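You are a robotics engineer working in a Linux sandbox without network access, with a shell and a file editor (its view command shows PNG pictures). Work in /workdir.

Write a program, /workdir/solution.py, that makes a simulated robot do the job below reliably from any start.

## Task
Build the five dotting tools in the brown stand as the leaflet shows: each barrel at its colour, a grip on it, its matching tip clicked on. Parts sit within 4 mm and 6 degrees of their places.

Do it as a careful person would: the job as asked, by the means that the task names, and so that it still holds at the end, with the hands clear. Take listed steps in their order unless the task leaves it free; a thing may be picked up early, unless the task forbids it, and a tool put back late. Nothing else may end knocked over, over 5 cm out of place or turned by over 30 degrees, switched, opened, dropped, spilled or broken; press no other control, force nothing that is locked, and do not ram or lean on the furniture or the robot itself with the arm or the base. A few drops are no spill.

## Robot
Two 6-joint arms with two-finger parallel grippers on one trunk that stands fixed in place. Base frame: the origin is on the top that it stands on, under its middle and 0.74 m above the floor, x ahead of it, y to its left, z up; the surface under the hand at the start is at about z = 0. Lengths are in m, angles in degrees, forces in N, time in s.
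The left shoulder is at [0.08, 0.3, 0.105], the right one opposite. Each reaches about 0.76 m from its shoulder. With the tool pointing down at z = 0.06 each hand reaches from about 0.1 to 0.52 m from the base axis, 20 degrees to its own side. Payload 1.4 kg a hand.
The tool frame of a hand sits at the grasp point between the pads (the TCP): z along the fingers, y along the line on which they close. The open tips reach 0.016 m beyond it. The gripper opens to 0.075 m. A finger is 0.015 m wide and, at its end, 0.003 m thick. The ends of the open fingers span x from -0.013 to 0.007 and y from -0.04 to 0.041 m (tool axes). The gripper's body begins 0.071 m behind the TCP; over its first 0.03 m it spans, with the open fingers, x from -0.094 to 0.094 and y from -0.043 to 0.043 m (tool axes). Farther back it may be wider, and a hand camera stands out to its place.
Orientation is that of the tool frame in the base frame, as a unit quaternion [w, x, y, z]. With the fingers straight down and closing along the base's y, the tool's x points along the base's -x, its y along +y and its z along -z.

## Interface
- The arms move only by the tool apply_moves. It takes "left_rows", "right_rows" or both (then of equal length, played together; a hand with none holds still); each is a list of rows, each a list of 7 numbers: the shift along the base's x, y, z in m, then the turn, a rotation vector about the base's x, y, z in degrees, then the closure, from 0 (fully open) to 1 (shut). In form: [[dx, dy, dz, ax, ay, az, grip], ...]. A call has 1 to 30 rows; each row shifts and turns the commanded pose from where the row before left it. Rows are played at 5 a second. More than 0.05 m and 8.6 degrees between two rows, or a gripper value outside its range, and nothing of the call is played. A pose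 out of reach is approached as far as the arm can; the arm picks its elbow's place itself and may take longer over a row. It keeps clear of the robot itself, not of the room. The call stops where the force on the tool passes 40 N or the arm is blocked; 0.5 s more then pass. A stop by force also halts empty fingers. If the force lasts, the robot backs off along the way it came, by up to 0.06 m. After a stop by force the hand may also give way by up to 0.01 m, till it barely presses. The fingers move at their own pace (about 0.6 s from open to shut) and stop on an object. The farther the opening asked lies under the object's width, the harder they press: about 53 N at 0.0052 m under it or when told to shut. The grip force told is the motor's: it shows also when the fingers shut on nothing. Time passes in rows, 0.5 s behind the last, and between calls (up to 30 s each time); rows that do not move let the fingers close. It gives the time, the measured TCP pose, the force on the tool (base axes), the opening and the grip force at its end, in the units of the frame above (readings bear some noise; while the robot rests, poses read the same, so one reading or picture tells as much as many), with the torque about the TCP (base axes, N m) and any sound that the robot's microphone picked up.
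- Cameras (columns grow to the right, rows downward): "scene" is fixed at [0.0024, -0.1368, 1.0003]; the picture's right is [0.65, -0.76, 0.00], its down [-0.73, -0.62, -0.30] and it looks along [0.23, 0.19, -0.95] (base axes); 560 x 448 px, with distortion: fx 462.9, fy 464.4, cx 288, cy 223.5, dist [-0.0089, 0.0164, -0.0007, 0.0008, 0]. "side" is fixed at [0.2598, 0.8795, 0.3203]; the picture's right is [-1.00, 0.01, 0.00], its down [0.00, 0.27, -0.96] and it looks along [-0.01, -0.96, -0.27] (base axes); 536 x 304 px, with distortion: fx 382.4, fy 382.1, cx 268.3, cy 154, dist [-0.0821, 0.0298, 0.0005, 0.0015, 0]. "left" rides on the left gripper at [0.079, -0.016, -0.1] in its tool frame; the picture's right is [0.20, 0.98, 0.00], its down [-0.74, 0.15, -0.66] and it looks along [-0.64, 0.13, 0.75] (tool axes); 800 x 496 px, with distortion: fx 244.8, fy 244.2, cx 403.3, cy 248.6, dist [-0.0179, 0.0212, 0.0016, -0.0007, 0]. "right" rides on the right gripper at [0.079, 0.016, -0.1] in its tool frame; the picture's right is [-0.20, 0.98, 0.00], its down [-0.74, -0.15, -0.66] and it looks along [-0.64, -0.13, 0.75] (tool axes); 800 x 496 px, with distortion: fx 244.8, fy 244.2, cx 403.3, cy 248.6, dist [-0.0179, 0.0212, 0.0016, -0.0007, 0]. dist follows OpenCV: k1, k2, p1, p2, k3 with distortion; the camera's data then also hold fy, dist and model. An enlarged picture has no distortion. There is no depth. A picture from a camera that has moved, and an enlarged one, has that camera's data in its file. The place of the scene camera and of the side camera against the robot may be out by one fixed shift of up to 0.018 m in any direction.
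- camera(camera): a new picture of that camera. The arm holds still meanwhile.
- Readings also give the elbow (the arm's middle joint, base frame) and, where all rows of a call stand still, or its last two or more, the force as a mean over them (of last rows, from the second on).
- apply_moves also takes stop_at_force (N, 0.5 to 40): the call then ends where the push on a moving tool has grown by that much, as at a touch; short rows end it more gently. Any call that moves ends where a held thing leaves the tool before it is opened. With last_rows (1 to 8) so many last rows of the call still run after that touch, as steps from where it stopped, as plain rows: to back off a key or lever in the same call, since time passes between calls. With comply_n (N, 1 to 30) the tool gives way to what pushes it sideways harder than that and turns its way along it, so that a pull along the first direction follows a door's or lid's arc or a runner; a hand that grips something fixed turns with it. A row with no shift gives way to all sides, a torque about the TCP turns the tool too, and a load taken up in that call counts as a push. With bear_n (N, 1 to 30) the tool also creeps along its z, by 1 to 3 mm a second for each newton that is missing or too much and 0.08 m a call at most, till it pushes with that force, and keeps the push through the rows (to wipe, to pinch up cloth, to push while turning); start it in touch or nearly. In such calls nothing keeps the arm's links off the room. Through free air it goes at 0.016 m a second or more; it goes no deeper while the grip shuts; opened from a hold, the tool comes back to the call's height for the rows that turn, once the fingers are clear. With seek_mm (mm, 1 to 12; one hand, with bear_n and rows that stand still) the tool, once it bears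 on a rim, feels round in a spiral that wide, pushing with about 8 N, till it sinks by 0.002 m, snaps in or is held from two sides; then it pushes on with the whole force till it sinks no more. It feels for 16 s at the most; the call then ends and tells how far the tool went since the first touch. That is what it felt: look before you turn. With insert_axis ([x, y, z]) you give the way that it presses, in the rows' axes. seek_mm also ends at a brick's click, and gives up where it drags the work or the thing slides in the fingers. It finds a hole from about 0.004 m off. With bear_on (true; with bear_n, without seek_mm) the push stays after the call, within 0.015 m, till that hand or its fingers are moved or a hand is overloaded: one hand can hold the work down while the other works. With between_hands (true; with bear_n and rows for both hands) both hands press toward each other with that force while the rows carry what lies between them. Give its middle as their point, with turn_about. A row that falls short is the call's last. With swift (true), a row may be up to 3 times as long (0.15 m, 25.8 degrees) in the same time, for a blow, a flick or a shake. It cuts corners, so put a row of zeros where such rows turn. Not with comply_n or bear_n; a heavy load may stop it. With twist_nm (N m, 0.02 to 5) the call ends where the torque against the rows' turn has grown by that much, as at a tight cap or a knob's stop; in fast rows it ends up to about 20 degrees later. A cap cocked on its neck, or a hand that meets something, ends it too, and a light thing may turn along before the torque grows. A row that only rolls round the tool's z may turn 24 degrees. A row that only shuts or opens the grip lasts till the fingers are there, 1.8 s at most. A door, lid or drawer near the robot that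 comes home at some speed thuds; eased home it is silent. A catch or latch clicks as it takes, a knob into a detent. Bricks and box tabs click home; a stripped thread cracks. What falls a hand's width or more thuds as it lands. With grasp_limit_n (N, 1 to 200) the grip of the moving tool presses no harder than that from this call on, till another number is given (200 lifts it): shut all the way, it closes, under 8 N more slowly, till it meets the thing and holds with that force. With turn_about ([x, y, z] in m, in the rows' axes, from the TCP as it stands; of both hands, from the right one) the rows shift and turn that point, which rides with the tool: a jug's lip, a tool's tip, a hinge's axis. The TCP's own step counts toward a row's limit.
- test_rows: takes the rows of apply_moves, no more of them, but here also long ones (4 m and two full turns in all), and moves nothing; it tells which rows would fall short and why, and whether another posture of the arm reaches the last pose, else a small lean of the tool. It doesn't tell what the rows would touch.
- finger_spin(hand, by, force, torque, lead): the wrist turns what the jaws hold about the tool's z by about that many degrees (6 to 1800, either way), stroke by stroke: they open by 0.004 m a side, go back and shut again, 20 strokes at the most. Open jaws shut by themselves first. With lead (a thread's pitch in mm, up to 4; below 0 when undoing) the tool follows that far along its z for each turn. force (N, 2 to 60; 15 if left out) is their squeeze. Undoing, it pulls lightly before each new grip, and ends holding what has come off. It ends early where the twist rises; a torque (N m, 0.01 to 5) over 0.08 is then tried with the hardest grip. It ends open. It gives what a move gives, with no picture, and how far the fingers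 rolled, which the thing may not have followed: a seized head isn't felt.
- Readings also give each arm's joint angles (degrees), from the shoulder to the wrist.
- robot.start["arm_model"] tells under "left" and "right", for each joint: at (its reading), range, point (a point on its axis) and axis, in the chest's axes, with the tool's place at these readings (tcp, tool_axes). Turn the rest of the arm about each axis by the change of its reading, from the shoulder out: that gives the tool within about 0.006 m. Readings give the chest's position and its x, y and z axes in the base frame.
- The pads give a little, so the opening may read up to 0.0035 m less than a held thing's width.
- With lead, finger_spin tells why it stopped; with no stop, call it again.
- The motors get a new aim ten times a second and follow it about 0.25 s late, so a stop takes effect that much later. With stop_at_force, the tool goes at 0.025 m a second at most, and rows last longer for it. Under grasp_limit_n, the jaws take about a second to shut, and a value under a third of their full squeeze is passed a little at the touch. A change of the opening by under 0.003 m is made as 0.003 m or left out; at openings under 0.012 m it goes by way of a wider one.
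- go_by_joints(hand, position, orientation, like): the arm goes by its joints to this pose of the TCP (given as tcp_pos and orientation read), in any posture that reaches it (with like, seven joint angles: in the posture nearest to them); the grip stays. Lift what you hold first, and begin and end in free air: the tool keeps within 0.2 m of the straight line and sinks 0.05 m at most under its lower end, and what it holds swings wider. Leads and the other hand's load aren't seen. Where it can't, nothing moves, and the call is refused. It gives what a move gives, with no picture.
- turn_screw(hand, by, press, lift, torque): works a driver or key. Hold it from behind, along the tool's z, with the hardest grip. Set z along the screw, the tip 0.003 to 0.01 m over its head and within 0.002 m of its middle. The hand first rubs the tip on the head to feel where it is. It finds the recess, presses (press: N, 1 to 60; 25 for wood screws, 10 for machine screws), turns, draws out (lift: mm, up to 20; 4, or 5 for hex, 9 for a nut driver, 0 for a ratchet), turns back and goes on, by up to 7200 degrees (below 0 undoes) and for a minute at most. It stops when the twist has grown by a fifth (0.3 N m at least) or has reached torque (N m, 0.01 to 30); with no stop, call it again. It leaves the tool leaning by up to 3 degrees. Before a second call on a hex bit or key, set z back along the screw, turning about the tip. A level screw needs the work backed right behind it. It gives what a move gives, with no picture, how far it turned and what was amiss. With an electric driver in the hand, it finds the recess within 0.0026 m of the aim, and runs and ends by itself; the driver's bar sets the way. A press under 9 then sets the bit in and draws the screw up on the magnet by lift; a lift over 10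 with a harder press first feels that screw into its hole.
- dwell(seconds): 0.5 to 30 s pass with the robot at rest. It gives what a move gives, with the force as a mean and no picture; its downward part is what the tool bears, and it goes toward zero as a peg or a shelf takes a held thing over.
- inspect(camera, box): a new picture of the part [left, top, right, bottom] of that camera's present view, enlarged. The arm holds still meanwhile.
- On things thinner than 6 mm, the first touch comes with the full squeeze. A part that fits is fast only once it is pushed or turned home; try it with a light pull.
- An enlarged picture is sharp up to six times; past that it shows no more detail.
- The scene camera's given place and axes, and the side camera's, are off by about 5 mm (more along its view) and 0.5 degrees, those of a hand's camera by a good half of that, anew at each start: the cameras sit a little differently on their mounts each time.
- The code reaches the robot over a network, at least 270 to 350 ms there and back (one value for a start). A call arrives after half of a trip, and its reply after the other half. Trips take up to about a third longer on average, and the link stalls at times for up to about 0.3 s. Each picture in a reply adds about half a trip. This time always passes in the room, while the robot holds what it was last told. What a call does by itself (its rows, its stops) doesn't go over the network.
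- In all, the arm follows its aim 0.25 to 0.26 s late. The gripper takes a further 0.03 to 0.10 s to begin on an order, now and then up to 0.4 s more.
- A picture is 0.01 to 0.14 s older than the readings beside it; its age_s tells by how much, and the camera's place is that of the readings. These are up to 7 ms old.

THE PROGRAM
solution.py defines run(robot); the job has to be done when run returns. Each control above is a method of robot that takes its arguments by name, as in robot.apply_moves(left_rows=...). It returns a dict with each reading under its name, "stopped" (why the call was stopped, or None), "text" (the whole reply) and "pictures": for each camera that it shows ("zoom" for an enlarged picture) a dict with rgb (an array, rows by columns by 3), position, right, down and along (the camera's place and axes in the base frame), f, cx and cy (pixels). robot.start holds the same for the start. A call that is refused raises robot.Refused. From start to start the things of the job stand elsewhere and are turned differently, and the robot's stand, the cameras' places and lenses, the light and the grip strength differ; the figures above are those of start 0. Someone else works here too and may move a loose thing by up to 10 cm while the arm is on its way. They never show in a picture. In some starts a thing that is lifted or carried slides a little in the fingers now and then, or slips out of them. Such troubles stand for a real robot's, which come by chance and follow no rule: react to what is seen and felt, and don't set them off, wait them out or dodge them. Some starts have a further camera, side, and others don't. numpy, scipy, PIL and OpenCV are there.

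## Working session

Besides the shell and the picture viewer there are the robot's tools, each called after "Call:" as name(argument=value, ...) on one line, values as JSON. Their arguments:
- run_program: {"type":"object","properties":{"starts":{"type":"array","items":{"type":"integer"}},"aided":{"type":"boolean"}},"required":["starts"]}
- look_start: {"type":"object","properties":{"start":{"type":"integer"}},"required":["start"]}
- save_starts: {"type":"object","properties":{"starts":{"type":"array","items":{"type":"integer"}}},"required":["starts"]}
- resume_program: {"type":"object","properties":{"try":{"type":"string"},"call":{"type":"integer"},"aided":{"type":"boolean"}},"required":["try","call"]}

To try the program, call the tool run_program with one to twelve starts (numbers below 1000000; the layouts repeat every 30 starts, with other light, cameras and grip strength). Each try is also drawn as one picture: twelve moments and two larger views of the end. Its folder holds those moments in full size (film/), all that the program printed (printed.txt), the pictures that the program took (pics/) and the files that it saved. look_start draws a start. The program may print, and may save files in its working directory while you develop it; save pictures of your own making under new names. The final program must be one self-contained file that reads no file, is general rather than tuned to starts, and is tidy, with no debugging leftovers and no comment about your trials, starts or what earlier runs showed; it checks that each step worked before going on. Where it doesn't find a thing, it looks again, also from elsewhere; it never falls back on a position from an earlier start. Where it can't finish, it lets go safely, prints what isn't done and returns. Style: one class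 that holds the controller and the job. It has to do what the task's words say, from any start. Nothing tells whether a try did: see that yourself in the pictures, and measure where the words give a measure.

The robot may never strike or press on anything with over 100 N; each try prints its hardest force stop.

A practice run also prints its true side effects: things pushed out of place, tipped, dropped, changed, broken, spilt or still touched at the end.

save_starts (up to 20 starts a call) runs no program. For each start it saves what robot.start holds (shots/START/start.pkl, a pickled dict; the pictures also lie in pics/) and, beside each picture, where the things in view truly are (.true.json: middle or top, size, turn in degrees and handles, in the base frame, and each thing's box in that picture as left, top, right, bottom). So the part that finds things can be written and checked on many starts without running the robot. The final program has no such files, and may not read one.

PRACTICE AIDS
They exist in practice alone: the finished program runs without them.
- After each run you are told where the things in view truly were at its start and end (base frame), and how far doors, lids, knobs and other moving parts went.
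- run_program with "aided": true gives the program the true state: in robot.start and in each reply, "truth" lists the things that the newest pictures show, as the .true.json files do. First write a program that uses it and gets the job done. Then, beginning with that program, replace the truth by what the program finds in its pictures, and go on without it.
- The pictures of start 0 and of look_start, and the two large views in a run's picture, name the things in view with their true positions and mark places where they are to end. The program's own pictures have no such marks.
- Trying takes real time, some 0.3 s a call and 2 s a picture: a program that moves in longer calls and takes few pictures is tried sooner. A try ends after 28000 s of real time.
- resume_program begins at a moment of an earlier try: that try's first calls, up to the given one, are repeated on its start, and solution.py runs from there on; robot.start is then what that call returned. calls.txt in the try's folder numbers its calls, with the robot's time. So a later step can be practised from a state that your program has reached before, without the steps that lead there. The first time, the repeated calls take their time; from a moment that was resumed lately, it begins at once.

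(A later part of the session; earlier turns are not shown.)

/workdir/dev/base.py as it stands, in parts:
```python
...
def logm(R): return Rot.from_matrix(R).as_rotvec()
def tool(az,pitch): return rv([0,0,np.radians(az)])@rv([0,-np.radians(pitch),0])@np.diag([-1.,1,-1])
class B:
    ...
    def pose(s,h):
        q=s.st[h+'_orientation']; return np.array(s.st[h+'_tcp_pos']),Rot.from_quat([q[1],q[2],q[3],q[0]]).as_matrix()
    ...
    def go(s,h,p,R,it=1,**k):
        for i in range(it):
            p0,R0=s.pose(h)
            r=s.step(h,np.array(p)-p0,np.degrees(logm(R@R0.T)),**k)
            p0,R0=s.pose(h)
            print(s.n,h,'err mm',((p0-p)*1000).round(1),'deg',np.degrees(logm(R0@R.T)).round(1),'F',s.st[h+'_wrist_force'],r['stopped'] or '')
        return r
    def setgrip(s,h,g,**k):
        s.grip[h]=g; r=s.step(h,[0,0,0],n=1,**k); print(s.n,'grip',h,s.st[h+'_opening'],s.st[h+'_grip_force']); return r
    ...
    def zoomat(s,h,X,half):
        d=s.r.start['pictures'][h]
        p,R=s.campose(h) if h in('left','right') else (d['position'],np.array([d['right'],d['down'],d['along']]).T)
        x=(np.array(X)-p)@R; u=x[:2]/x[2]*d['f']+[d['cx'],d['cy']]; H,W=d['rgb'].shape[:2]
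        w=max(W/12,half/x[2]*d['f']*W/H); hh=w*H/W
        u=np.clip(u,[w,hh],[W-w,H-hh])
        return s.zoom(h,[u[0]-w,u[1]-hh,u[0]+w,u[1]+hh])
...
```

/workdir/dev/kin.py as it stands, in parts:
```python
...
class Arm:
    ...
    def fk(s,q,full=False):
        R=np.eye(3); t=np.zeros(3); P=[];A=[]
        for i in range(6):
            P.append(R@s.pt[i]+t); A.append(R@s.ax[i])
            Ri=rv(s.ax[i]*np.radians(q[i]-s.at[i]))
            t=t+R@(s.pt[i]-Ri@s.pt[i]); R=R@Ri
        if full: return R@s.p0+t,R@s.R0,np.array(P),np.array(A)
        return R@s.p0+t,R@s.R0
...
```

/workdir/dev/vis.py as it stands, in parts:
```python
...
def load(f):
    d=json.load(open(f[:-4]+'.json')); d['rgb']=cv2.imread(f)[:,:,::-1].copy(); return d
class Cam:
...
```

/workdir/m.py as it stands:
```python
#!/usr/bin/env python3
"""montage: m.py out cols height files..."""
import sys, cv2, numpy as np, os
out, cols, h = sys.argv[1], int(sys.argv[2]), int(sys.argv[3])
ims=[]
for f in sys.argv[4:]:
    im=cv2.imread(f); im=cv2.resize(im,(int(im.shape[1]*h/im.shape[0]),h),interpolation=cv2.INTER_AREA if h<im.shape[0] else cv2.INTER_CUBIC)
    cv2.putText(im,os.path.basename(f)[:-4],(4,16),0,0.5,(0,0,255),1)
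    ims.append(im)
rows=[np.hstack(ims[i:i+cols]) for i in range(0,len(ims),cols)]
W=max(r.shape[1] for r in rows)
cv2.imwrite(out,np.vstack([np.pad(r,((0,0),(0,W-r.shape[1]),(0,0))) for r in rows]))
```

Call:
run_program(starts=[0,3], aided=true)

```text
start 0: the program ran to its end; ended at 134 s after 110 calls; force stops 0; side effects: none; picture: runs/006_start0/film.png
truly, at the start (base frame, m): red tool barrel middle [0.319, 0.323, 0.024], turned 90.0 degrees; white ribbed grip middle [0.376, -0.131, 0.024], turned -54.0 degrees; yellow tool barrel middle [0.319, 0.407, 0.024], turned 90.0 degrees; white ribbed grip middle [0.348, -0.163, 0.024], turned -90.0 degrees; green tool barrel middle [0.319, 0.239, 0.024], turned 90.0 degrees; white ribbed grip middle [0.368, -0.214, 0.024], turned 72.0 degrees; blue tool barrel middle [0.319, 0.365, 0.024], turned 90.0 degrees; white ribbed grip middle [0.348, -0.247, 0.024], turned -90.0 degrees; purple tool barrel middle [0.319, 0.281, 0.024], turned 90.0 degrees; white ribbed grip middle [0.37, -0.358, 0.007], turned 13.0 degrees; red ball tip middle [0.234, -0.264, 0.014], turned -106.0 degrees; yellow ball tip middle [0.222, -0.13, 0.014], turned -55.0 degrees; green ball tip middle [0.235, -0.33, 0.014], turned 75.0 degrees; blue ball tip middle [0.185, -0.137, 0.005], turned 147.0 degrees; purple ball tip middle [0.232, -0.186, 0.015], turned -85.0 degrees; tool work board middle [0.348, 0.059, 0.012], turned -90.0 degrees
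truly, at the end (base frame, m): red tool barrel middle [0.319, 0.323, 0.024], turned 90.0 degrees; white ribbed grip middle [0.376, -0.131, 0.024], turned -54.0 degrees; yellow tool barrel middle [0.319, 0.407, 0.024], turned 90.0 degrees; white ribbed grip middle [0.348, -0.163, 0.024], turned -90.0 degrees; green tool barrel middle [0.319, 0.239, 0.024], turned 90.0 degrees; white ribbed grip middle [0.368, -0.214, 0.024], turned 72.0 degrees; blue tool barrel middle [0.319, 0.365, 0.024], turned 90.0 degrees; white ribbed grip middle [0.348, -0.247, 0.024], turned -90.0 degrees; purple tool barrel middle [0.319, 0.281, 0.024], turned 90.0 degrees; white ribbed grip middle [0.37, -0.358, 0.007], turned 13.0 degrees; red ball tip middle [0.234, -0.264, 0.014], turned -106.0 degrees; yellow ball tip middle [0.222, -0.13, 0.014], turned -55.0 degrees; green ball tip middle [0.235, -0.33, 0.014], turned 75.0 degrees; blue ball tip middle [0.185, -0.137, 0.005], turned 147.0 degrees; purple ball tip middle [0.232, -0.186, 0.015], turned -85.0 degrees; brown tool stand middle [0.308, 0.059, 0.029], turned -90.0 degrees
] deg [0.  0.  0.1] F [-0.7, 0.3, -1.3] 
16 left err mm [ 0.4  0.7 -0. ] deg [-0.2  0.4  0.4] F [1.1, -0.5, 0.6] 
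18 left err mm [-1.   0.1 -0.7] deg [-0.2 -0.3 -0.2] F [0.3, -1.4, 0.1] 
20 left err mm [ 1.1 -0.4  0.4] deg [-0.  -0.4  0.6] F [0.1, 0.1, -0.5] 
22 left err mm [-0.2 -0.5 -0.1] deg [ 0.3  0.4 -0.8] F [-0.5, 0.8, 1.6] 
24 left err mm [ 0. -0.  1.] deg [ 0.  -0.2 -0. ] F [0.0, 1.6, -0.8] 
26 left err mm [ 0.3  0.8 -1. ] deg [ 0.1 -0.3  0.3] F [-0.6, 2.0, -1.8] 
28 left err mm [-0.6 -0.5  0.1] deg [-0.1 -0.1  0.2] F [-1.4, 0.2, 0.0] 
30 left err mm [-0.6 -0.4  0.5] deg [-0.  -0.  -0.2] F [-2.0, 1.1, -1.0] 
32 left err mm [ 0.3  1.5 -0.4] deg [ 0.1  0.7 -0.3] F [1.3, -1.0, 0.2] 
34 left err mm [-1.  -0.7 -0.2] deg [-0.2 -0.1  0.1] F [1.3, -0.9, 0.0] 
52 left err mm [ 0.6  0.4 -0.2] deg [-0.  -0.1  0.7] F [-1.7, -0.2, -2.6] 
53 right err mm [-0.2 -0.8 -0.5] deg [ 0.1  0.2 -0.1] F [1.5, -0.5, 1.5] 
54 right err mm [ 0.7 -1.6  0.8] deg [-0.3 -0.6  0.3] F [-0.8, -1.6, 0.0] 
56 right err mm [-0.5  1.7  0.2] deg [ 0.1  0.2 -0.5] F [1.7, 0.4, -0.7] 
58 right err mm [ 0.2 -0.  -1. ] deg [-0.4  0.5 -0. ] F [-0.5, -1.7, -1.3] 
60 right err mm [-0.1 -0.1 -0.1] deg [ 0.2 -0.2 -0.2] F [2.6, 3.0, 2.7] 
62 right err mm [0.2 0.  0.1] deg [-0.  -0.1  0.7] F [1.0, 2.3, 0.7] 
64 right err mm [-0.4  0.9  0.5] deg [-0.  -0.2  0.1] F [-0.4, -3.1, -2.6] 
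66 right err mm [ 0.4 -0.6  0.1] deg [ 0.1 -0.1 -0. ] F [-1.7, -2.6, -1.4] 
68 right err mm [-0.9  0.5 -0.8] deg [-0.1  0.4 -0.7] F [0.8, 3.4, 0.7] 
70 right err mm [0.1 0.3 0.4] deg [ 0.1 -0.   0.5] F [0.7, 1.8, 1.0] 
72 right err mm [1.4 0.8 0.5] deg [ 0.1 -0.3 -0.3] F [0.7, 1.5, 1.2] 
74 right err mm [-2.  -1.2  1.1] deg [-0.1  0.3  0.7] F [-0.6, -0.8, 0.7] 
76 right err mm [ 1.3  0.4 -0.7] deg [ 0.  -0.4 -0.2] F [-0.1, -2.6, -1.2] 
78 right err mm [ 0.1 -0.1 -0.9] deg [-0.2 -0.2  0. ] F [-2.7, -3.9, -1.2] 
80 right err mm [-0.6  0.4  1.1] deg [-0.1  0.1 -0.2] F [-2.8, -3.0, -2.3] 
82 right err mm [ 0.7 -0.1 -1.3] deg [ 0.   0.  -0.2] F [-3.0, -3.0, -1.5] 
84 right err mm [-0.2 -0.9 -1.4] deg [-0.3  0.4  0.2] F [-0.3, -1.6, -1.8] 
86 right err mm [-0.   1.4  0.2] deg [ 0.1  0.1 -0. ] F [1.8, 1.9, 0.9] 
104 right err mm [-1.1 -0.5  0.8] deg [-0.3 -0.3 -0.3] F [-1.2, 0.1, -1.6] 
105 left err mm [-1.  -0.1  0.3] deg [0.1 0.2 0.1] F [0.3, 1.3, 1.3] 
106 left err mm [-0.5  0.  -0.1] deg [ 0.2  0.2 -0.1] F [-0.5, 0.6, -0.2] 
107 grip left 0.0147 0.0
108 right err mm [-0.9 -0.1 -0.1] deg [0.1 0.3 0.2] F [-0.5, -1.9, -0.3]

start 3: the program ran to its end; ended at 125 s after 110 calls; force stops 0; side effects: none; picture: runs/006_start3/film.png
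truly, at the start (base frame, m): red tool barrel middle [0.319, 0.273, 0.024], turned 90.0 degrees; white ribbed grip middle [0.372, -0.182, 0.024], turned -95.0 degrees; yellow tool barrel middle [0.319, 0.357, 0.024], turned 90.0 degrees; white ribbed grip middle [0.348, -0.213, 0.024], turned -90.0 degrees; green tool barrel middle [0.319, 0.189, 0.024], turned 90.0 degrees; white ribbed grip middle [0.381, -0.259, 0.024], turned -81.0 degrees; blue tool barrel middle [0.319, 0.315, 0.024], turned 90.0 degrees; white ribbed grip middle [0.348, -0.297, 0.024], turned -90.0 degrees; purple tool barrel middle [0.319, 0.231, 0.024], turned 90.0 degrees; white ribbed grip middle [0.334, -0.33, 0.024], turned -70.0 degrees; red ball tip middle [0.221, -0.317, 0.014], turned -97.0 degrees; yellow ball tip middle [0.279, -0.186, 0.014], turned -95.0 degrees; green ball tip middle [0.26, -0.37, 0.014], turned -19.0 degrees; blue ball tip middle [0.283, -0.213, 0.029], turned -90.0 degrees; purple ball tip middle [0.176, -0.269, 0.005], turned 37.0 degrees; tool work board middle [0.348, 0.009, 0.012], turned -90.0 degrees
truly, at the end (base frame, m): red tool barrel middle [0.319, 0.273, 0.024], turned 90.0 degrees; white ribbed grip middle [0.372, -0.182, 0.024], turned -95.0 degrees; yellow tool barrel middle [0.319, 0.357, 0.024], turned 90.0 degrees; white ribbed grip middle [0.348, -0.213, 0.024], turned -90.0 degrees; green tool barrel middle [0.319, 0.189, 0.024], turned 90.0 degrees; white ribbed grip middle [0.381, -0.259, 0.024], turned -81.0 degrees; blue tool barrel middle [0.319, 0.315, 0.024], turned 90.0 degrees; white ribbed grip middle [0.348, -0.297, 0.024], turned -90.0 degrees; purple tool barrel middle [0.319, 0.231, 0.024], turned 90.0 degrees;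 white ribbed grip middle [0.334, -0.33, 0.024], turned -70.0 degrees; red ball tip middle [0.221, -0.317, 0.014], turned -97.0 degrees; yellow ball tip middle [0.279, -0.186, 0.014], turned -95.0 degrees; green ball tip middle [0.26, -0.37, 0.014], turned -19.0 degrees; blue ball tip middle [0.283, -0.213, 0.029], turned -90.0 degrees; purple ball tip middle [0.176, -0.269, 0.005], turned 37.0 degrees; brown tool stand middle [0.308, 0.009, 0.029], turned -90.0 degrees
5  0.  -0.2] deg [ 0.1 -0.3 -0.1] F [-1.1, 1.5, -1.4] 
16 left err mm [-0.5 -0.1 -1. ] deg [0.1 0.8 0.5] F [0.7, 0.2, -1.1] 
18 left err mm [ 0.6  1.  -0. ] deg [-0.4 -0.3 -0. ] F [0.4, -1.7, 1.4] 
20 left err mm [ 0.2 -0.6  1.2] deg [-0.1 -0.2  0. ] F [-0.8, -0.3, -0.4] 
22 left err mm [-1.  -0.3 -0.2] deg [ 0.2  0.2 -0.2] F [0.2, 0.1, 2.2] 
24 left err mm [ 0.3  0.1 -0. ] deg [-0.  -0.3  0.1] F [0.3, 0.8, 0.9] 
26 left err mm [-0.3  0.7  0.1] deg [ 0.  -0.1 -0.1] F [-1.5, 3.6, -1.7] 
28 left err mm [ 0.5 -0.7  0.1] deg [0.1 0.  0.4] F [-2.4, 1.5, -2.0] 
30 left err mm [-0.1 -0.4  0.2] deg [-0.3 -0.2 -0.1] F [0.1, 0.3, 1.3] 
32 left err mm [ 0.7  1.  -1.2] deg [ 0.1  0.5 -0.5] F [3.6, -1.8, 0.8] 
34 left err mm [0.1 0.5 0.5] deg [-0.2  0.3  0.4] F [1.4, -1.0, 0.8] 
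52 left err mm [0.  0.6 0.2] deg [-0.1 -0.4 -0. ] F [-2.6, -0.5, -2.5] 
53 right err mm [ 0.2 -1.4 -1. ] deg [ 0.1  0.4 -0.2] F [1.5, 0.1, 1.3] 
54 right err mm [0.3 1.  1. ] deg [-0.2 -0.6  0.3] F [-3.5, -2.1, -1.8] 
56 right err mm [-0.  -0.5  0.6] deg [-0.   0.1 -0.3] F [-3.0, -2.9, -0.7] 
58 right err mm [-0.3 -0.4 -0.9] deg [-0.3  0.5  0. ] F [0.3, 0.8, 0.7] 
60 right err mm [ 0.1 -0.6  0.1] deg [-0.1 -0.4 -0. ] F [-1.2, -1.2, -0.9] 
62 right err mm [-0.2  1.   0.1] deg [ 0.4 -0.   0.2] F [1.5, 2.6, 1.9] 
64 right err mm [-0.1  0.5  0.3] deg [-0.2 -0.3  0.2] F [-0.2, -1.7, -1.0] 
66 right err mm [0.3 0.3 0.5] deg [ 0.  -0.2 -0. ] F [-1.8, -2.9, -3.3] 
68 right err mm [-1.   0.8 -1.3] deg [ 0.1  0.6 -0.3] F [0.8, 2.0, 1.2] 
70 right err mm [ 0.6 -1.8  0.4] deg [ 0.1 -0.3 -0.1] F [0.7, 1.8, 0.8] 
72 right err mm [0.6 1.9 1.6] deg [ 0.2 -0.3 -0.1] F [0.8, 1.3, 0.4] 
74 right err mm [-0.9 -0.8 -0.8] deg [-0.2  0.1  0.6] F [-0.5, -0.5, 1.3] 
76 right err mm [0.  0.1 0.2] deg [-0.   0.1 -0.1] F [-0.4, -3.5, -1.3] 
78 right err mm [ 0.3 -1.3  0.2] deg [-0.  -0.2 -0.1] F [-1.1, -3.4, -1.1] 
80 right err mm [-0.6 -0.1 -0.6] deg [ 0.1  0.1 -0.2] F [-2.9, -2.2, -2.0] 
82 right err mm [-0.6  0.4 -0.2] deg [-0.3  0.2  0.1] F [-2.0, -3.5, -2.3] 
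84 right err mm [-0.1 -0.9 -0.8] deg [-0.2  0.2 -0. ] F [1.4, 2.8, 1.1] 
86 right err mm [0.4 0.1 0.6] deg [ 0.1 -0.1 -0.2] F [1.6, 2.0, 0.9] 
104 right err mm [ 0.3 -1.4  0.2] deg [ 0.2 -0.1 -0.2] F [-1.9, 0.6, -1.8] 
105 left err mm [-0.4 -0.6  0. ] deg [0.  0.4 0.2] F [1.2, -1.3, 0.2] 
106 left err mm [ 0.2 -0.4  0. ] deg [ 0.1 -0.1 -0.1] F [0.6, -0.5, 1.3] 
107 grip left 0.0146 0.0
108 right err mm [-1.   0.3 -1.2] deg [-0.4  0.1 -0.3] F [-1.8, -2.1, -1.7]
```

```bash
cd /workdir; Z=($(ls runs/006_start0/pics/*_zoom.png)); echo ${#Z[@]}; ./m.py v/a.png 2 420 ${Z[16]} ${Z[41]} ${Z[50]} ${Z[10]}
```

```text
51
```

View /workdir/v/a.png

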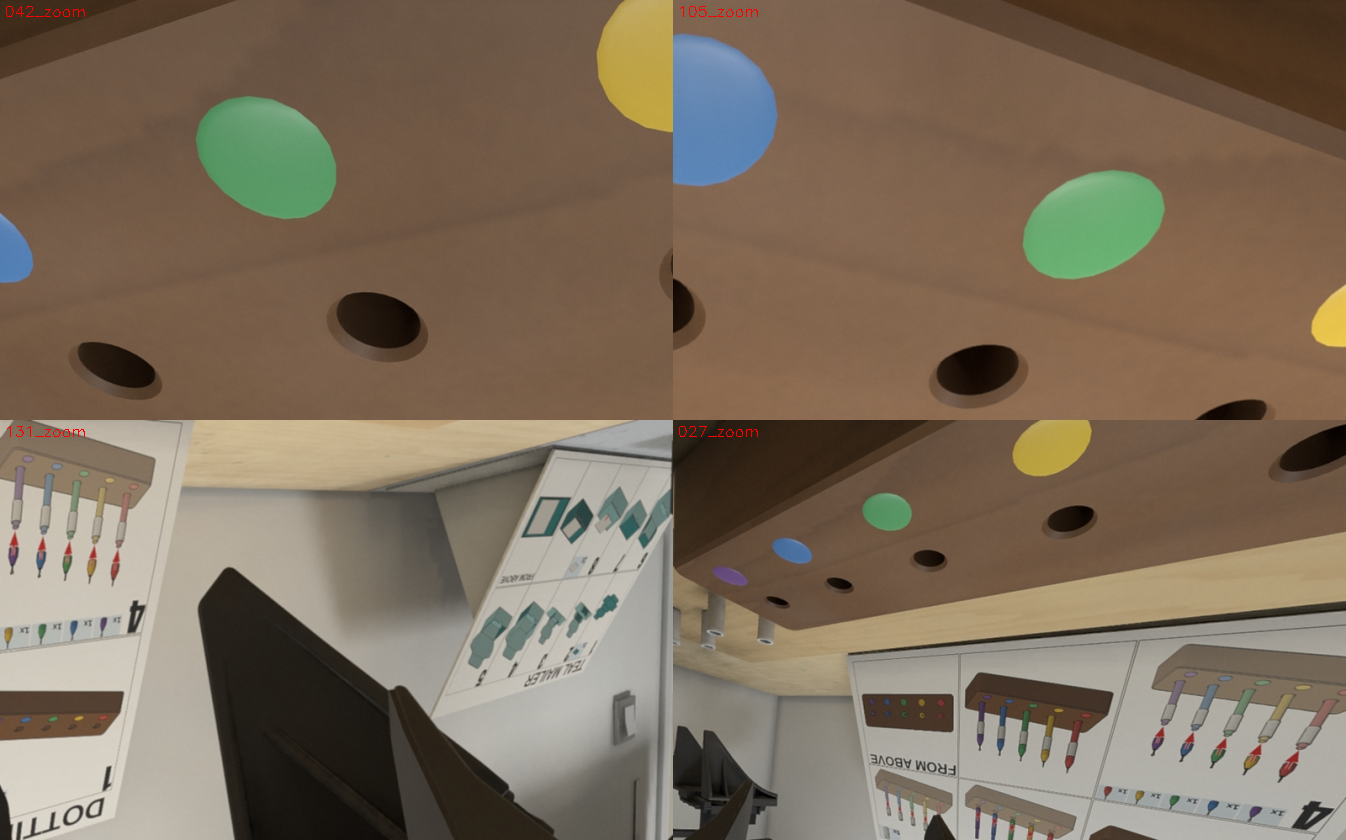

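```bash
cd /workdir; cat > dev/cal.py <<'E'
from vis import *
from scipy.optimize import least_squares
import glob,sys,pickle
HUE=dict(red=358,yellow=47,green=132,blue=215,purple=270)
ORD=['red','yellow','green','blue','purple']
def rv(v): return Rot.from_rotvec(v).as_matrix()
def pj(c,X):
    x=(X-c.p)@c.R; return x[:,:2]/x[:,2:]*c.K[0,0]+c.K[:2,2]
a=np.linspace(0,2*np.pi,40,endpoint=False)+.04; ci=np.c_[np.cos(a),np.sin(a),0*a]
G0=np.array([-.028,.008,0.0002,.0058,.0012,.007,.032])
def model(g,o):
    X=[];N=[];K=[]
    for i in range(5):
        y=0.046*(2-i)
        X+=[np.array([g[0],y,g[2]])+g[1]*ci,np.array([0,y,-g[4]])+g[3]*ci,np.array([0,y,0])+g[5]*ci];N+=[ci]*3;K+=[0]*40+[1]*40+[2]*40
    ys=np.linspace(-.11,.11,80); X.append(np.c_[g[6]+0*ys,ys,0*ys]); N.append(np.tile([1.,0,0],(80,1))); K+=[3]*80
    return np.vstack(X)+o,np.vstack(N),np.array(K)
def fit(c,o,g=G0):
    hsv=cv2.cvtColor(c.im.astype('f')/255,cv2.COLOR_RGB2HSV); H,W=c.im.shape[:2]; P=[];U=[]; z=c.K[0,0]/245
    for i,n in enumerate(ORD):
        X=o+[g[0],0.046*(2-i),0]; u=pj(c,X[None])[0]
        dh=np.abs((hsv[...,0]-HUE[n]+180)%360-180)
        m=(dh<(9 if n in('red','yellow') else 30))&(hsv[...,1]>(0.55 if n=='yellow' else 0.4 if n=='red' else 0.22))&(hsv[...,2]>0.3)
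        k,l,st,ce=cv2.connectedComponentsWithStats(m.astype('uint8'))
        cand=[j for j in range(1,k) if st[j,4]>40*z*z and np.linalg.norm(ce[j]-u)<30*z and st[j,1]>0 and st[j,0]>0 and st[j,0]+st[j,2]<W]
        if cand: j=min(cand,key=lambda j:np.linalg.norm(ce[j]-u)); P.append(X);U.append(ce[j])
    p0,R0=c.p.copy(),c.R.copy()
    def setx(x): c.p=p0+x[:3]; c.R=rv(x[3:])@R0
    def f(x): setx(x); return np.r_[(pj(c,np.array(P))-np.array(U)).ravel()/z,x[:3]/0.004,x[3:]/0.05]
    x=least_squares(f,np.zeros(6),x_scale=[.001]*3+[.01]*3).x
    X,N,K=model(g,o); T=np.cross([0,0,1],N)
    im=cv2.GaussianBlur(c.im.astype('f'),(0,0),0.8)
    for rng in (14,8,5,3,2):
        setx(x); u=pj(c,X); t=pj(c,X+T*1e-4)-u; n=np.c_[t[:,1],-t[:,0]]; n/=np.linalg.norm(n,axis=1)[:,None]
        n*=np.sign(((pj(c,X+N*1e-4)-u)*n).sum(1))[:,None]
        ok=(u[:,0]>8)&(u[:,0]<W-8)&(u[:,1]>8)&(u[:,1]<H-8)&((X-c.p)@c.R[:,2]>0.02)
        v=c.p-X; steep=v[:,2]>(v*N).sum(1)*g[4]/(g[5]-g[3])
        steep2=(v[:,2]>-(v*N).sum(1)*g[4]/(g[5]-g[3]))
        cen=X-N*np.where(K==1,g[3],g[5])[:,None]
        q=X+v*(g[4]/v[:,2])[:,None]; vis1=np.linalg.norm((q-cen)[:,:2],axis=1)<g[5]-1e-4
        q=X-v*(g[4]/v[:,2])[:,None]; vis2=np.linalg.norm((q-cen)[:,:2],axis=1)<g[3]-1e-4
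        ok&=np.where(K==1,vis1,np.where(K==2,vis2,np.where(K==3,v[:,2]<-v[:,0],True)))
        s=np.arange(-rng,rng+.01,0.25); q=(u[:,None]+s[None,:,None]*n[:,None]).astype('f')
        pr=cv2.remap(im,q[...,0],q[...,1],cv2.INTER_CUBIC)
        gr=np.gradient(pr,axis=1); sc=np.linalg.norm(gr,axis=2); sc[K>0]=gr[K>0].sum(2)
        j=sc.argmax(1); w=np.maximum(sc-0.5*sc.max(1)[:,None],0)*(np.abs(s[None]-s[j][:,None])<2)+1e-9
        off=(w*s).sum(1)/w.sum(1); e=u+off[:,None]*n
        def f(x): setx(x); return np.r_[((pj(c,X[ok])-e[ok])*n[ok]).sum(1),x[:3]/0.02,x[3:]/0.2]
        r=least_squares(f,x,x_scale=[.001]*3+[.01]*3,loss='cauchy',f_scale=rng/6); x=r.x
    setx(x); res=r.fun[:-6]
    return dict(x=x,p0=p0,R0=R0,ok=ok,e=e,n=n,K=c.K,res=res,kind=K[ok])
def run(d,o,g=G0):
    log=[json.loads(l) for l in open(d+'/log.jsonl')]; zs=[l for l in log if l['call']=='inspect']; out=[]
    for f,l in zip(sorted(glob.glob(d+'/pics/*_zoom.png')),zs):
        c=Cam(load(f))
        if c.K[0,0]>1000: continue
        r=fit(c,o,g); h=l['args']['camera']; r.update(h=h,q=np.array(l['r'][h+'_joint angles'])[[0,1,3,4,5,6]],tcp=np.array(l['r'][h+'_tcp_pos']),quat=l['r'][h+'_orientation'],o=o,f=f,F=l['r'][h+'_wrist_force'])
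        out.append(r)
    return out
if __name__=='__main__':
    g=G0
    for it in range(2):
        A=run('../runs/006_start0',np.array([.314,.059,.049]),g)+run('../runs/006_start3',np.array([.314,.009,.049]),g)
        S=[a for i,a in enumerate(A) if i%24<16 and np.median(np.abs(a['res']))<.5]
        class C: pass
        def f(z):
            out=[]
            for i,a in enumerate(S):
                c=C(); x=z[7+6*i:13+6*i]; c.p=a['p0']+x[:3]; c.R=rv(x[3:])@a['R0']; c.K=a['K']; X=model(z[:7],a['o'])[0]; ok=a['ok']
                out.append(((pj(c,X[ok])-a['e'][ok])*a['n'][ok]).sum(1))
            return np.concatenate(out)
        import scipy.sparse as sp
        J=sp.hstack([np.ones((sum(a['ok'].sum() for a in S),7)),sp.block_diag([np.ones((a['ok'].sum(),6)) for a in S])])
        z0=np.r_[g,np.concatenate([a['x'] for a in S])]
        r=least_squares(f,z0,jac_sparsity=J,x_scale='jac',loss='cauchy',f_scale=.4,max_nfev=40); g=r.x[:7]; print(len(S),g*1000,np.median(np.abs(r.fun)))
    pickle.dump(A,open('cal.pkl','wb'))
    for a in A[:48]:
        t=(a['tcp']-a['p0'])@a['R0']; x=a['x']
        print(a['h'][0],a['q'].round(1),'dtcp',((x[:3]+(rv(x[3:])-np.eye(3))@a['R0']@t)*1000).round(1),'rot',np.degrees(x[3:]).round(2),np.median(np.abs(a['res'])).round(2))
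E
cd dev; time python3 cal.py
```

```text
Traceback (most recent call last):
  File "/workdir/dev/cal.py", line 63, in <module>
    A=run('../runs/006_start0',np.array([.314,.059,.049]),g)+run('../runs/006_start3',np.array([.314,.009,.049]),g)
      ~~~^^^^^^^^^^^^^^^^^^^^^^^^^^^^^^^^^^^^^^^^^^^^^^^^^^^
  File "/workdir/dev/cal.py", line 57, in run
    r=fit(c,o,g); h=l['args']['camera']; r.update(h=h,q=np.array(l['r'][h+'_joint angles'])[[0,1,3,4,5,6]],tcp=np.array(l['r'][h+'_tcp_pos']),quat=l['r'][h+'_orientation'],o=o,f=f,F=l['r'][h+'_wrist_force'])
  File "/workdir/dev/cal.py", line 30, in fit
    x=least_squares(f,np.zeros(6),x_scale=[.001]*3+[.01]*3).x
      ~~~~~~~~~~~~~^^^^^^^^^^^^^^^^^^^^^^^^^^^^^^^^^^^^^^^^
  File "/workdir/dev/cal.py", line 29, in f
    def f(x): setx(x); return np.r_[(pj(c,np.array(P))-np.array(U)).ravel()/z,x[:3]/0.004,x[3:]/0.05]
                                     ~~^^^^^^^^^^^^^^^
  File "/workdir/dev/cal.py", line 8, in pj
    x=(X-c.p)@c.R; return x[:,:2]/x[:,2:]*c.K[0,0]+c.K[:2,2]
       ~^~~~
ValueError: operands could not be broadcast together with shapes (0,) (3,) 

real	0m3.399s
user	0m3.610s
sys	0m0.142s
```

```bash
cd /workdir/dev; sed -i 's/    p0,R0=c.p.copy(),c.R.copy()/    P=np.array(P).reshape(-1,3);U=np.array(U).reshape(-1,2); p0,R0=c.p.copy(),c.R.copy()/' cal.py; sed -i 's/if c.K\[0,0\]>1000: continue/if zs.index(l) in (16,41,50): continue/' cal.py; time python3 cal.py
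```

```text
64 [-27.9846   7.9247   0.2011   5.7694   1.2409   6.7686  32.0816] 0.15389889364332365
64 [-27.97     7.9203   0.1991   5.7762   1.2648   6.7846  32.1163] 0.13870171561320838
l [22.8 10.2 94.2 75.  90.3 22.4] dtcp [0.4 0.1 1.2] rot [ 0.18  0.31 -0.95] 0.19
l [31.7 16.2 87.1 76.8 89.8 11.7] dtcp [ 0.8 -0.3  0. ] rot [ 0.3   0.25 -0.91] 0.13
l [34.7  8.9 92.  69.7 89.1 -5.1] dtcp [0.3 0.1 0.4] rot [ 0.69  0.07 -0.93] 0.13
l [ 40.2   6.5  91.2  63.4  83.3 -18.8] dtcp [ 0.5  0.  -0.6] rot [ 0.93 -0.26 -0.89] 0.1
l [ 45.1  -8.3 103.6  55.5  97.8  12.8] dtcp [-1.2 -0.4 -0.4] rot [ 1.2  -0.03 -1.01] 0.14
l [ 48.4  -7.9 102.3  64.3 111.7  44.1] dtcp [-1.8 -0.9 -0.2] rot [ 1.14  0.46 -0.96] 0.12
l [ 46.1  -2.4  97.8  73.9 112.7  63.9] dtcp [-3.2 -2.4  0.3] rot [ 0.87  0.36 -1.12] 0.15
l [ 60.7 -19.1 120.1  42.5 126.3  38.8] dtcp [-2.5 -0.4 -1.1] rot [ 1.74  0.01 -0.82] 0.1
l [ 48.4 -23.6 126.   27.5  96.4   5.2] dtcp [-2.5 -0.4 -1.4] rot [ 1.55 -0.42 -1.1 ] 0.11
l [ 27.5 -27.3 126.7  34.9  66.1 -22.1] dtcp [-0.8  0.2 -0.3] rot [ 1.07 -0.56 -0.78] 0.13
l [ 46.7 -32.  142.9   4.5  90.7   0.4] dtcp [-1.8  1.1 -1.6] rot [ 1.71 -0.76 -0.6 ] 0.11
l [ 58.8 -30.  141.9   8.7 124.7  18.5] dtcp [-2.4  0.4 -1.4] rot [ 2.02 -0.43 -0.68] 0.11
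l [ 56.2  -5.6 113.7  31.4 111.8  23.3] dtcp [-3.2 -0.5 -1.8] rot [ 1.7  -0.15 -1.25] 0.12
l [ 31.8   6.6  94.3  71.1  83.9 -37.5] dtcp [ 0.3 -1.4  0.5] rot [ 0.53 -0.02 -1.21] 0.22
l [ 34.1   9.2  93.3  74.7  85.9 -56. ] dtcp [ 0.6 -1.   0.4] rot [ 0.39 -0.24 -0.93] 0.12
l [39.1  3.7 98.8 58.3 92.7  8.4] dtcp [-0.4  0.3 -0.1] rot [ 0.89  0.13 -1.01] 0.14
l [ 45.  -18.8 129.5  20.2 101.6   9.8] dtcp [-2.9 -0.3 -1. ] rot [ 1.58 -0.23 -1.15] 0.11
l [ 44.5 -19.1 129.6  20.2 101.3   9.5] dtcp [-2.8 -0.3 -1.1] rot [ 1.58 -0.23 -1.13] 0.11
l [ 44.8 -19.  129.6  20.1 101.4   9.6] dtcp [-2.   0.8 -1.2] rot [ 1.58 -0.23 -0.93] 0.1
l [ 45.3 -18.9 129.6  20.1 101.7   9.9] dtcp [-1.7  1.3 -1. ] rot [ 1.59 -0.24 -0.89] 0.11
l [ 45.4 -18.8 129.1  20.4 101.7   9.9] dtcp [-1.6  0.9 -1.1] rot [ 1.62 -0.22 -0.89] 0.1
l [ 45.5 -18.8 129.2  20.3 101.7   9.9] dtcp [-1.5  0.9 -0.9] rot [ 1.6  -0.24 -0.9 ] 0.11
l [ 45.2 -18.5 129.2  20.1 101.7   9.9] dtcp [-2.7  0.  -1.1] rot [ 1.59 -0.24 -1.08] 0.11
l [ 45.4 -18.8 129.5  20.1 101.8   9.9] dtcp [-1.8  0.7 -1. ] rot [ 1.59 -0.24 -0.94] 0.12
r [39.4 24.5 75.5 79.7 90.6 39.1] dtcp [-2.   2.5  0.3] rot [-0.05  0.22  2.53] 0.18
r [45.6 34.9 60.  85.2 89.8 26.1] dtcp [-2.4  2.2 -0.5] rot [-0.15  0.25  2.52] 0.15
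r [48.7 28.  66.6 76.2 91.4  8.5] dtcp [-4.1  0.3 -1.7] rot [-0.72  0.19  2.63] 0.16
r [52.9 26.5 65.2 68.1 87.6 -6.7] dtcp [-4.1 -1.1 -3.1] rot [-1.12 -0.52  2.67] 0.15
r [ 58.3  12.8  81.4  58.7 103.5  24.2] dtcp [-5.   1.  -3.7] rot [-1.92 -0.06  2.77] 0.18
r [ 61.5  15.4  76.6  72.4 116.2  57.8] dtcp [-4.7  2.6 -3.5] rot [-2.1   0.61  2.48] 0.18
r [ 58.8  20.5  71.   83.3 114.5  77.8] dtcp [-4.7  4.8 -2.8] rot [-1.67  1.12  2.66] 0.17
r [ 70.9   6.7  96.2  47.9 132.   50.1] dtcp [-4.8  1.7 -6.2] rot [-3.18  0.    2.15] 0.17
r [ 62.2  -1.  107.7  25.4 106.5  14.4] dtcp [-6.9  0.4 -6.1] rot [-2.65 -1.17  2.65] 0.18
r [ 49.4 -11.  117.   24.1  82.3  -6.7] dtcp [-5.4 -1.4 -4.5] rot [-1.81 -1.51  2.39] 0.17
r [ 62.9  -8.1 127.4  -2.9 105.6   7.8] dtcp [-5.7 -0.7 -6.6] rot [-2.94 -1.92  2.08] 0.15
r [ 70.1  -3.  122.2   6.6 134.4  26.7] dtcp [-4.3  0.2 -6.6] rot [-3.63 -0.94  1.84] 0.16
r [ 65.7  17.8  87.   38.  117.6  31.1] dtcp [-6.5  1.1 -6.8] rot [-2.83 -0.5   2.75] 0.15
r [ 46.8  23.9  72.1  74.9  86.  -22.8] dtcp [-4.9 -0.4 -1.1] rot [-0.46 -0.19  2.86] 0.26
r [ 48.1  27.4  69.5  79.3  86.6 -41.5] dtcp [-3.1 -1.8 -1. ] rot [-0.26  0.16  2.58] 0.17
r [52.6 23.2 74.7 63.8 97.3 21.2] dtcp [-4.4  0.2 -2.5] rot [-1.32  0.03  2.72] 0.16
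r [ 59.3   2.8 110.2  20.9 112.1  19.8] dtcp [-6.3  0.5 -5.5] rot [-2.81 -0.8   2.59] 0.18
r [ 59.1   2.5 110.5  20.9 112.1  19.7] dtcp [-6.8  0.7 -5.5] rot [-2.79 -0.8   2.65] 0.15
r [ 59.3   2.6 110.3  20.9 112.1  19.7] dtcp [-5.3 -0.2 -5.4] rot [-2.77 -0.83  2.46] 0.16
r [ 59.6   2.8 110.   20.9 112.2  19.8] dtcp [-5.  -0.7 -5.4] rot [-2.79 -0.84  2.38] 0.16
r [ 59.6   2.8 109.7  21.2 112.2  19.8] dtcp [-5.  -0.6 -5.7] rot [-2.81 -0.8   2.39] 0.16
r [ 59.7   2.8 109.9  21.  112.2  19.8] dtcp [-5.  -0.4 -5.3] rot [-2.78 -0.85  2.38] 0.16
r [ 59.5   3.2 109.7  20.9 112.2  19.8] dtcp [-6.1 -0.  -5.2] rot [-2.77 -0.83  2.58] 0.18
r [ 59.6   3.1 109.9  20.9 112.2  19.8] dtcp [-5.5 -0.5 -5.6] rot [-2.81 -0.82  2.46] 0.17
real	0m22.046s
user	0m30.506s
sys	0m0.699s
```

```bash
cd /workdir/dev; cat > cal2.py <<'E'
from kin import *
import pickle
from scipy.optimize import least_squares
np.set_printoptions(precision=2,suppress=True,linewidth=200)
A=pickle.load(open('cal.pkl','rb'))
def lg(R): return Rot.from_matrix(R).as_rotvec()
for st,AA in ((0,A[:48]),(3,A[48:])):
  S=pickle.load(open(f'/workdir/shots/{st}/start.pkl','rb'))
  for h in ('left','right'):
    arm=Arm(S,h); D=[a for a in AA if a['h']==h and np.median(np.abs(a['res']))<.4]
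    rows=[];ys=[]
    for k,a in enumerate(D):
        p,R,P,Ax=arm.fk(a['q'],True); x=a['x']; tcp=a['tcp']
        y=np.r_[x[:3]+(rv(x[3:])-np.eye(3))@(tcp-a['p0']),x[3:]]
        J=np.vstack([np.cross(Ax,tcp-P).T,Ax.T])
        coms=[(1,(P[1]+P[2])/2,1.2),(2,(P[2]+P[3])/2,1.0),(3,P[4],.4),(4,P[5],.4),(5,P[5]+R[:,2]*.05,.7)]
        tau=np.array([sum(m*np.cross(c-P[j],[0,0,-9.8])@Ax[j] for (i,c,m) in coms if i>=j) for j in range(6)])
        M=np.zeros((6,6)); M[:3,:3]=R; M[3:,3:]=R; M[:3,3:]=np.cross(R.T,tcp-a['p0']).T
        bl=np.zeros((6,len(D))); bl[:,k]=J[:,0]
        rows.append(np.hstack([J,M,(J*tau)[:,1:5],np.eye(6)[:,:3],bl])); ys.append(y)
    W=np.tile([1/.0002]*3+[1/np.radians(.05)]*3,len(D)); Am=np.vstack(rows); y=np.concatenate(ys)
    d=np.radians(1)
    for name,sig in (('off+cam',[2*d]*6+[.003]*3+[.4*d]*3+[1e-9]*4+[1e-9]*3),('+flex',[2*d]*6+[.003]*3+[.4*d]*3+[.5*d]*4+[.0003]*3),('+shift',[2*d]*6+[.003]*3+[.4*d]*3+[.5*d]*4+[.005]*3)):
        sig=np.array(sig+[.12*d]*len(D))
        z=np.linalg.lstsq(np.vstack([Am*W[:,None],np.diag(1/sig)]),np.r_[y*W,0*sig],rcond=None)[0]
        r=(Am@z-y).reshape(-1,6)
        print(st,h,name,len(D),'rms mm',r[:,:3].std(0)*1000,'deg',np.degrees(r[:,3:].std(0)))
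        if name!='off+cam': print('    dq',np.degrees(z[:6]),'cam',z[6:9]*1000,np.degrees(z[9:12]),'flex',np.degrees(z[12:16]),'sh',z[16:19]*1000)
    print('    bl',np.degrees(z[19:]))
E
python3 cal2.py
```

```text
0 left off+cam 24 rms mm [0.38 0.45 0.3 ] deg [0.16 0.12 0.19]
0 left +flex 24 rms mm [0.32 0.32 0.32] deg [0.07 0.1  0.15]
    dq [-0.16  0.   -0.37 -0.06  0.06 -1.5 ] cam [-0.13 -0.21 -1.82] [-0.1  -0.01  0.08] flex [0.05 0.07 0.29 0.59] sh [-1.03 -2.64  0.22]
0 left +shift 24 rms mm [0.36 0.27 0.33] deg [0.06 0.1  0.14]
    dq [-0.3  -0.37  0.66 -0.3   0.11 -1.62] cam [-0.01  0.26 -1.92] [ 0.01 -0.01  0.08] flex [ 0.07 -0.04  0.43  0.73] sh [-0.79 -4.58  0.83]
    bl [-0.37 -0.3  -0.27 -0.16 -0.02 -0.1   0.09  0.02  0.29  0.05  0.11  0.1   0.3  -0.04 -0.26 -0.17  0.26  0.24  0.04 -0.03 -0.01 -0.01  0.2   0.04]
0 right off+cam 24 rms mm [0.42 0.53 0.48] deg [0.15 0.16 0.27]
0 right +flex 24 rms mm [0.37 0.36 0.46] deg [0.11 0.12 0.2 ]
    dq [-0.25 -0.29  0.04  0.03 -0.23 -3.24] cam [ 2.81  4.45 -1.23] [-0.04 -0.53 -0.05] flex [0.07 0.06 0.45 1.8 ] sh [-0.64  2.64  0.67]
0 right +shift 24 rms mm [0.43 0.29 0.44] deg [0.09 0.13 0.17]
    dq [-0.39 -1.24  1.93 -0.38 -0.17 -3.27] cam [ 3.43  3.71 -0.57] [-0.14 -0.51 -0.14] flex [ 0.11 -0.12  0.66  1.99] sh [-0.2   6.18  1.8 ]
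    bl [-0.45 -0.3  -0.19 -0.04 -0.01 -0.16 -0.01 -0.08  0.33  0.15  0.27  0.01  0.23  0.06 -0.15 -0.16  0.18  0.24  0.03 -0.04 -0.03 -0.03  0.13  0.02]
3 left off+cam 24 rms mm [0.47 0.34 0.32] deg [0.09 0.14 0.09]
3 left +flex 24 rms mm [0.27 0.17 0.22] deg [0.05 0.08 0.08]
    dq [-0.53 -0.24 -0.11  0.52 -1.07  1.88] cam [ 1.16  0.75 -2.71] [-0.04 -0.24 -0.08] flex [0.07 0.04 0.31 1.13] sh [ 1.45  1.34 -0.11]
3 left +shift 24 rms mm [0.23 0.14 0.22] deg [0.04 0.07 0.08]
    dq [-0.39 -0.22 -0.01  0.54 -1.12  1.99] cam [ 1.27  0.42 -2.69] [-0.14 -0.24 -0.06] flex [0.06 0.02 0.33 0.94] sh [ 2.3   2.19 -0.18]
    bl [-0.21 -0.2  -0.17 -0.14 -0.02 -0.14  0.18 -0.08  0.22  0.13  0.    0.    0.21  0.03 -0.17 -0.12  0.22  0.18 -0.02 -0.05 -0.06 -0.05  0.13  0.1 ]
3 right off+cam 24 rms mm [0.48 0.64 1.29] deg [0.08 0.22 0.21]
3 right +flex 24 rms mm [0.25 0.38 0.3 ] deg [0.08 0.1  0.13]
    dq [ 0.04  0.66 -2.61  1.69  1.66 -0.37] cam [-0.15 -0.78  1.41] [-0.36 -0.33 -0.14] flex [0.02 0.38 0.02 1.44] sh [ 3.24  1.03 -0.04]
3 right +shift 24 rms mm [0.24 0.18 0.25] deg [0.07 0.09 0.1 ]
    dq [ 0.18 -0.77  0.68  1.4   1.61 -0.36] cam [ 0.58 -0.38  1.3 ] [-0.24 -0.3  -0.08] flex [ 0.08 -0.03  0.48  1.13] sh [ 7.39  4.3  -0.71]
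    bl [-0.23 -0.19 -0.1  -0.13 -0.06 -0.14  0.11 -0.03  0.21 -0.02  0.25  0.04  0.19  0.08 -0.13 -0.14  0.2   0.22 -0.05 -0.03 -0.06 -0.04  0.04 -0.  ]
```

```bash
cd /workdir; cat > dev/e4.py <<'E'
def run(robot):
    b=B(robot); out=open('notes.txt','w')
    import builtins,functools
    global print
    print=functools.partial(builtins.print,file=out)
    sc=np.array(robot.start['pictures']['scene']['position'])
    P=np.array([0.42,0.0,0.26]); v=P-sc; v/=np.linalg.norm(v)
    z=np.array([.7,-.7,0]); z-=v*(z@v); z/=np.linalg.norm(z)
    b.go('left',[0.36,0.15,0.22],tool(-30,50))
    b.setgrip('left',0.8)
    for x in (v,np.cross(v,z)):
        R=np.array([x,np.cross(z,x),z]).T
        b.go('left',P,R,it=2)
        b.zoomat('scene',P-0.04*z-0.02*x,0.085); b.zoomat('scene',P-0.12*z-0.03*x,0.2)
    b.go('left',[0.36,0.15,0.22],tool(-30,50))
    b.go('left',[0.36,0.3,0.15],tool(0,10))
    for (p,az,pit) in (([0.16,-0.245,0.02],28,0),([0.2,-0.3,0.02],0,0),([0.17,-0.3,0.02],0,-25),([0.17,-0.3,0.02],90,-25),([0.27,-0.02,0.135],0,75),([0.3,0.28,0.13],40,70)):
        p0,R0=b.pose('right'); R=tool(az,pit)
        r=robot.test_rows(right_rows=[[*(np.array(p)-p0).tolist(),*np.degrees(logm(R@R0.T)).tolist(),0]])
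        print(p,az,pit,{k:v for k,v in r.items()})
    out.close()
E
cat dev/base.py dev/e4.py > solution.py
```

```text
(no output)
```

Call:
run_program(starts=[0])

```text
start 0: the program ran to its end; ended at 24 s after 18 calls; force stops 0; side effects: none; picture: runs/007_start0/film.png
truly, at the start (base frame, m): red tool barrel middle [0.319, 0.323, 0.024], turned 90.0 degrees; white ribbed grip middle [0.376, -0.131, 0.024], turned -54.0 degrees; yellow tool barrel middle [0.319, 0.407, 0.024], turned 90.0 degrees; white ribbed grip middle [0.348, -0.163, 0.024], turned -90.0 degrees; green tool barrel middle [0.319, 0.239, 0.024], turned 90.0 degrees; white ribbed grip middle [0.368, -0.214, 0.024], turned 72.0 degrees; blue tool barrel middle [0.319, 0.365, 0.024], turned 90.0 degrees; white ribbed grip middle [0.348, -0.247, 0.024], turned -90.0 degrees; purple tool barrel middle [0.319, 0.281, 0.024], turned 90.0 degrees; white ribbed grip middle [0.37, -0.358, 0.007], turned 13.0 degrees; red ball tip middle [0.234, -0.264, 0.014], turned -106.0 degrees; yellow ball tip middle [0.222, -0.13, 0.014], turned -55.0 degrees; green ball tip middle [0.235, -0.33, 0.014], turned 75.0 degrees; blue ball tip middle [0.185, -0.137, 0.005], turned 147.0 degrees; purple ball tip middle [0.232, -0.186, 0.015], turned -85.0 degrees; tool work board middle [0.348, 0.059, 0.012], turned -90.0 degrees
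truly, at the end (base frame, m): red tool barrel middle [0.319, 0.323, 0.024], turned 90.0 degrees; white ribbed grip middle [0.376, -0.131, 0.024], turned -54.0 degrees; yellow tool barrel middle [0.319, 0.407, 0.024], turned 90.0 degrees; white ribbed grip middle [0.348, -0.163, 0.024], turned -90.0 degrees; green tool barrel middle [0.319, 0.239, 0.024], turned 90.0 degrees; white ribbed grip middle [0.368, -0.214, 0.024], turned 72.0 degrees; blue tool barrel middle [0.319, 0.365, 0.024], turned 90.0 degrees; white ribbed grip middle [0.348, -0.247, 0.024], turned -90.0 degrees; purple tool barrel middle [0.319, 0.281, 0.024], turned 90.0 degrees; white ribbed grip middle [0.37, -0.358, 0.007], turned 13.0 degrees; red ball tip middle [0.234, -0.264, 0.014], turned -106.0 degrees; yellow ball tip middle [0.222, -0.13, 0.014], turned -55.0 degrees; green ball tip middle [0.235, -0.33, 0.014], turned 75.0 degrees; blue ball tip middle [0.185, -0.137, 0.005], turned 147.0 degrees; purple ball tip middle [0.232, -0.186, 0.015], turned -85.0 degrees; brown tool stand middle [0.308, 0.059, 0.029], turned -90.0 degrees
```

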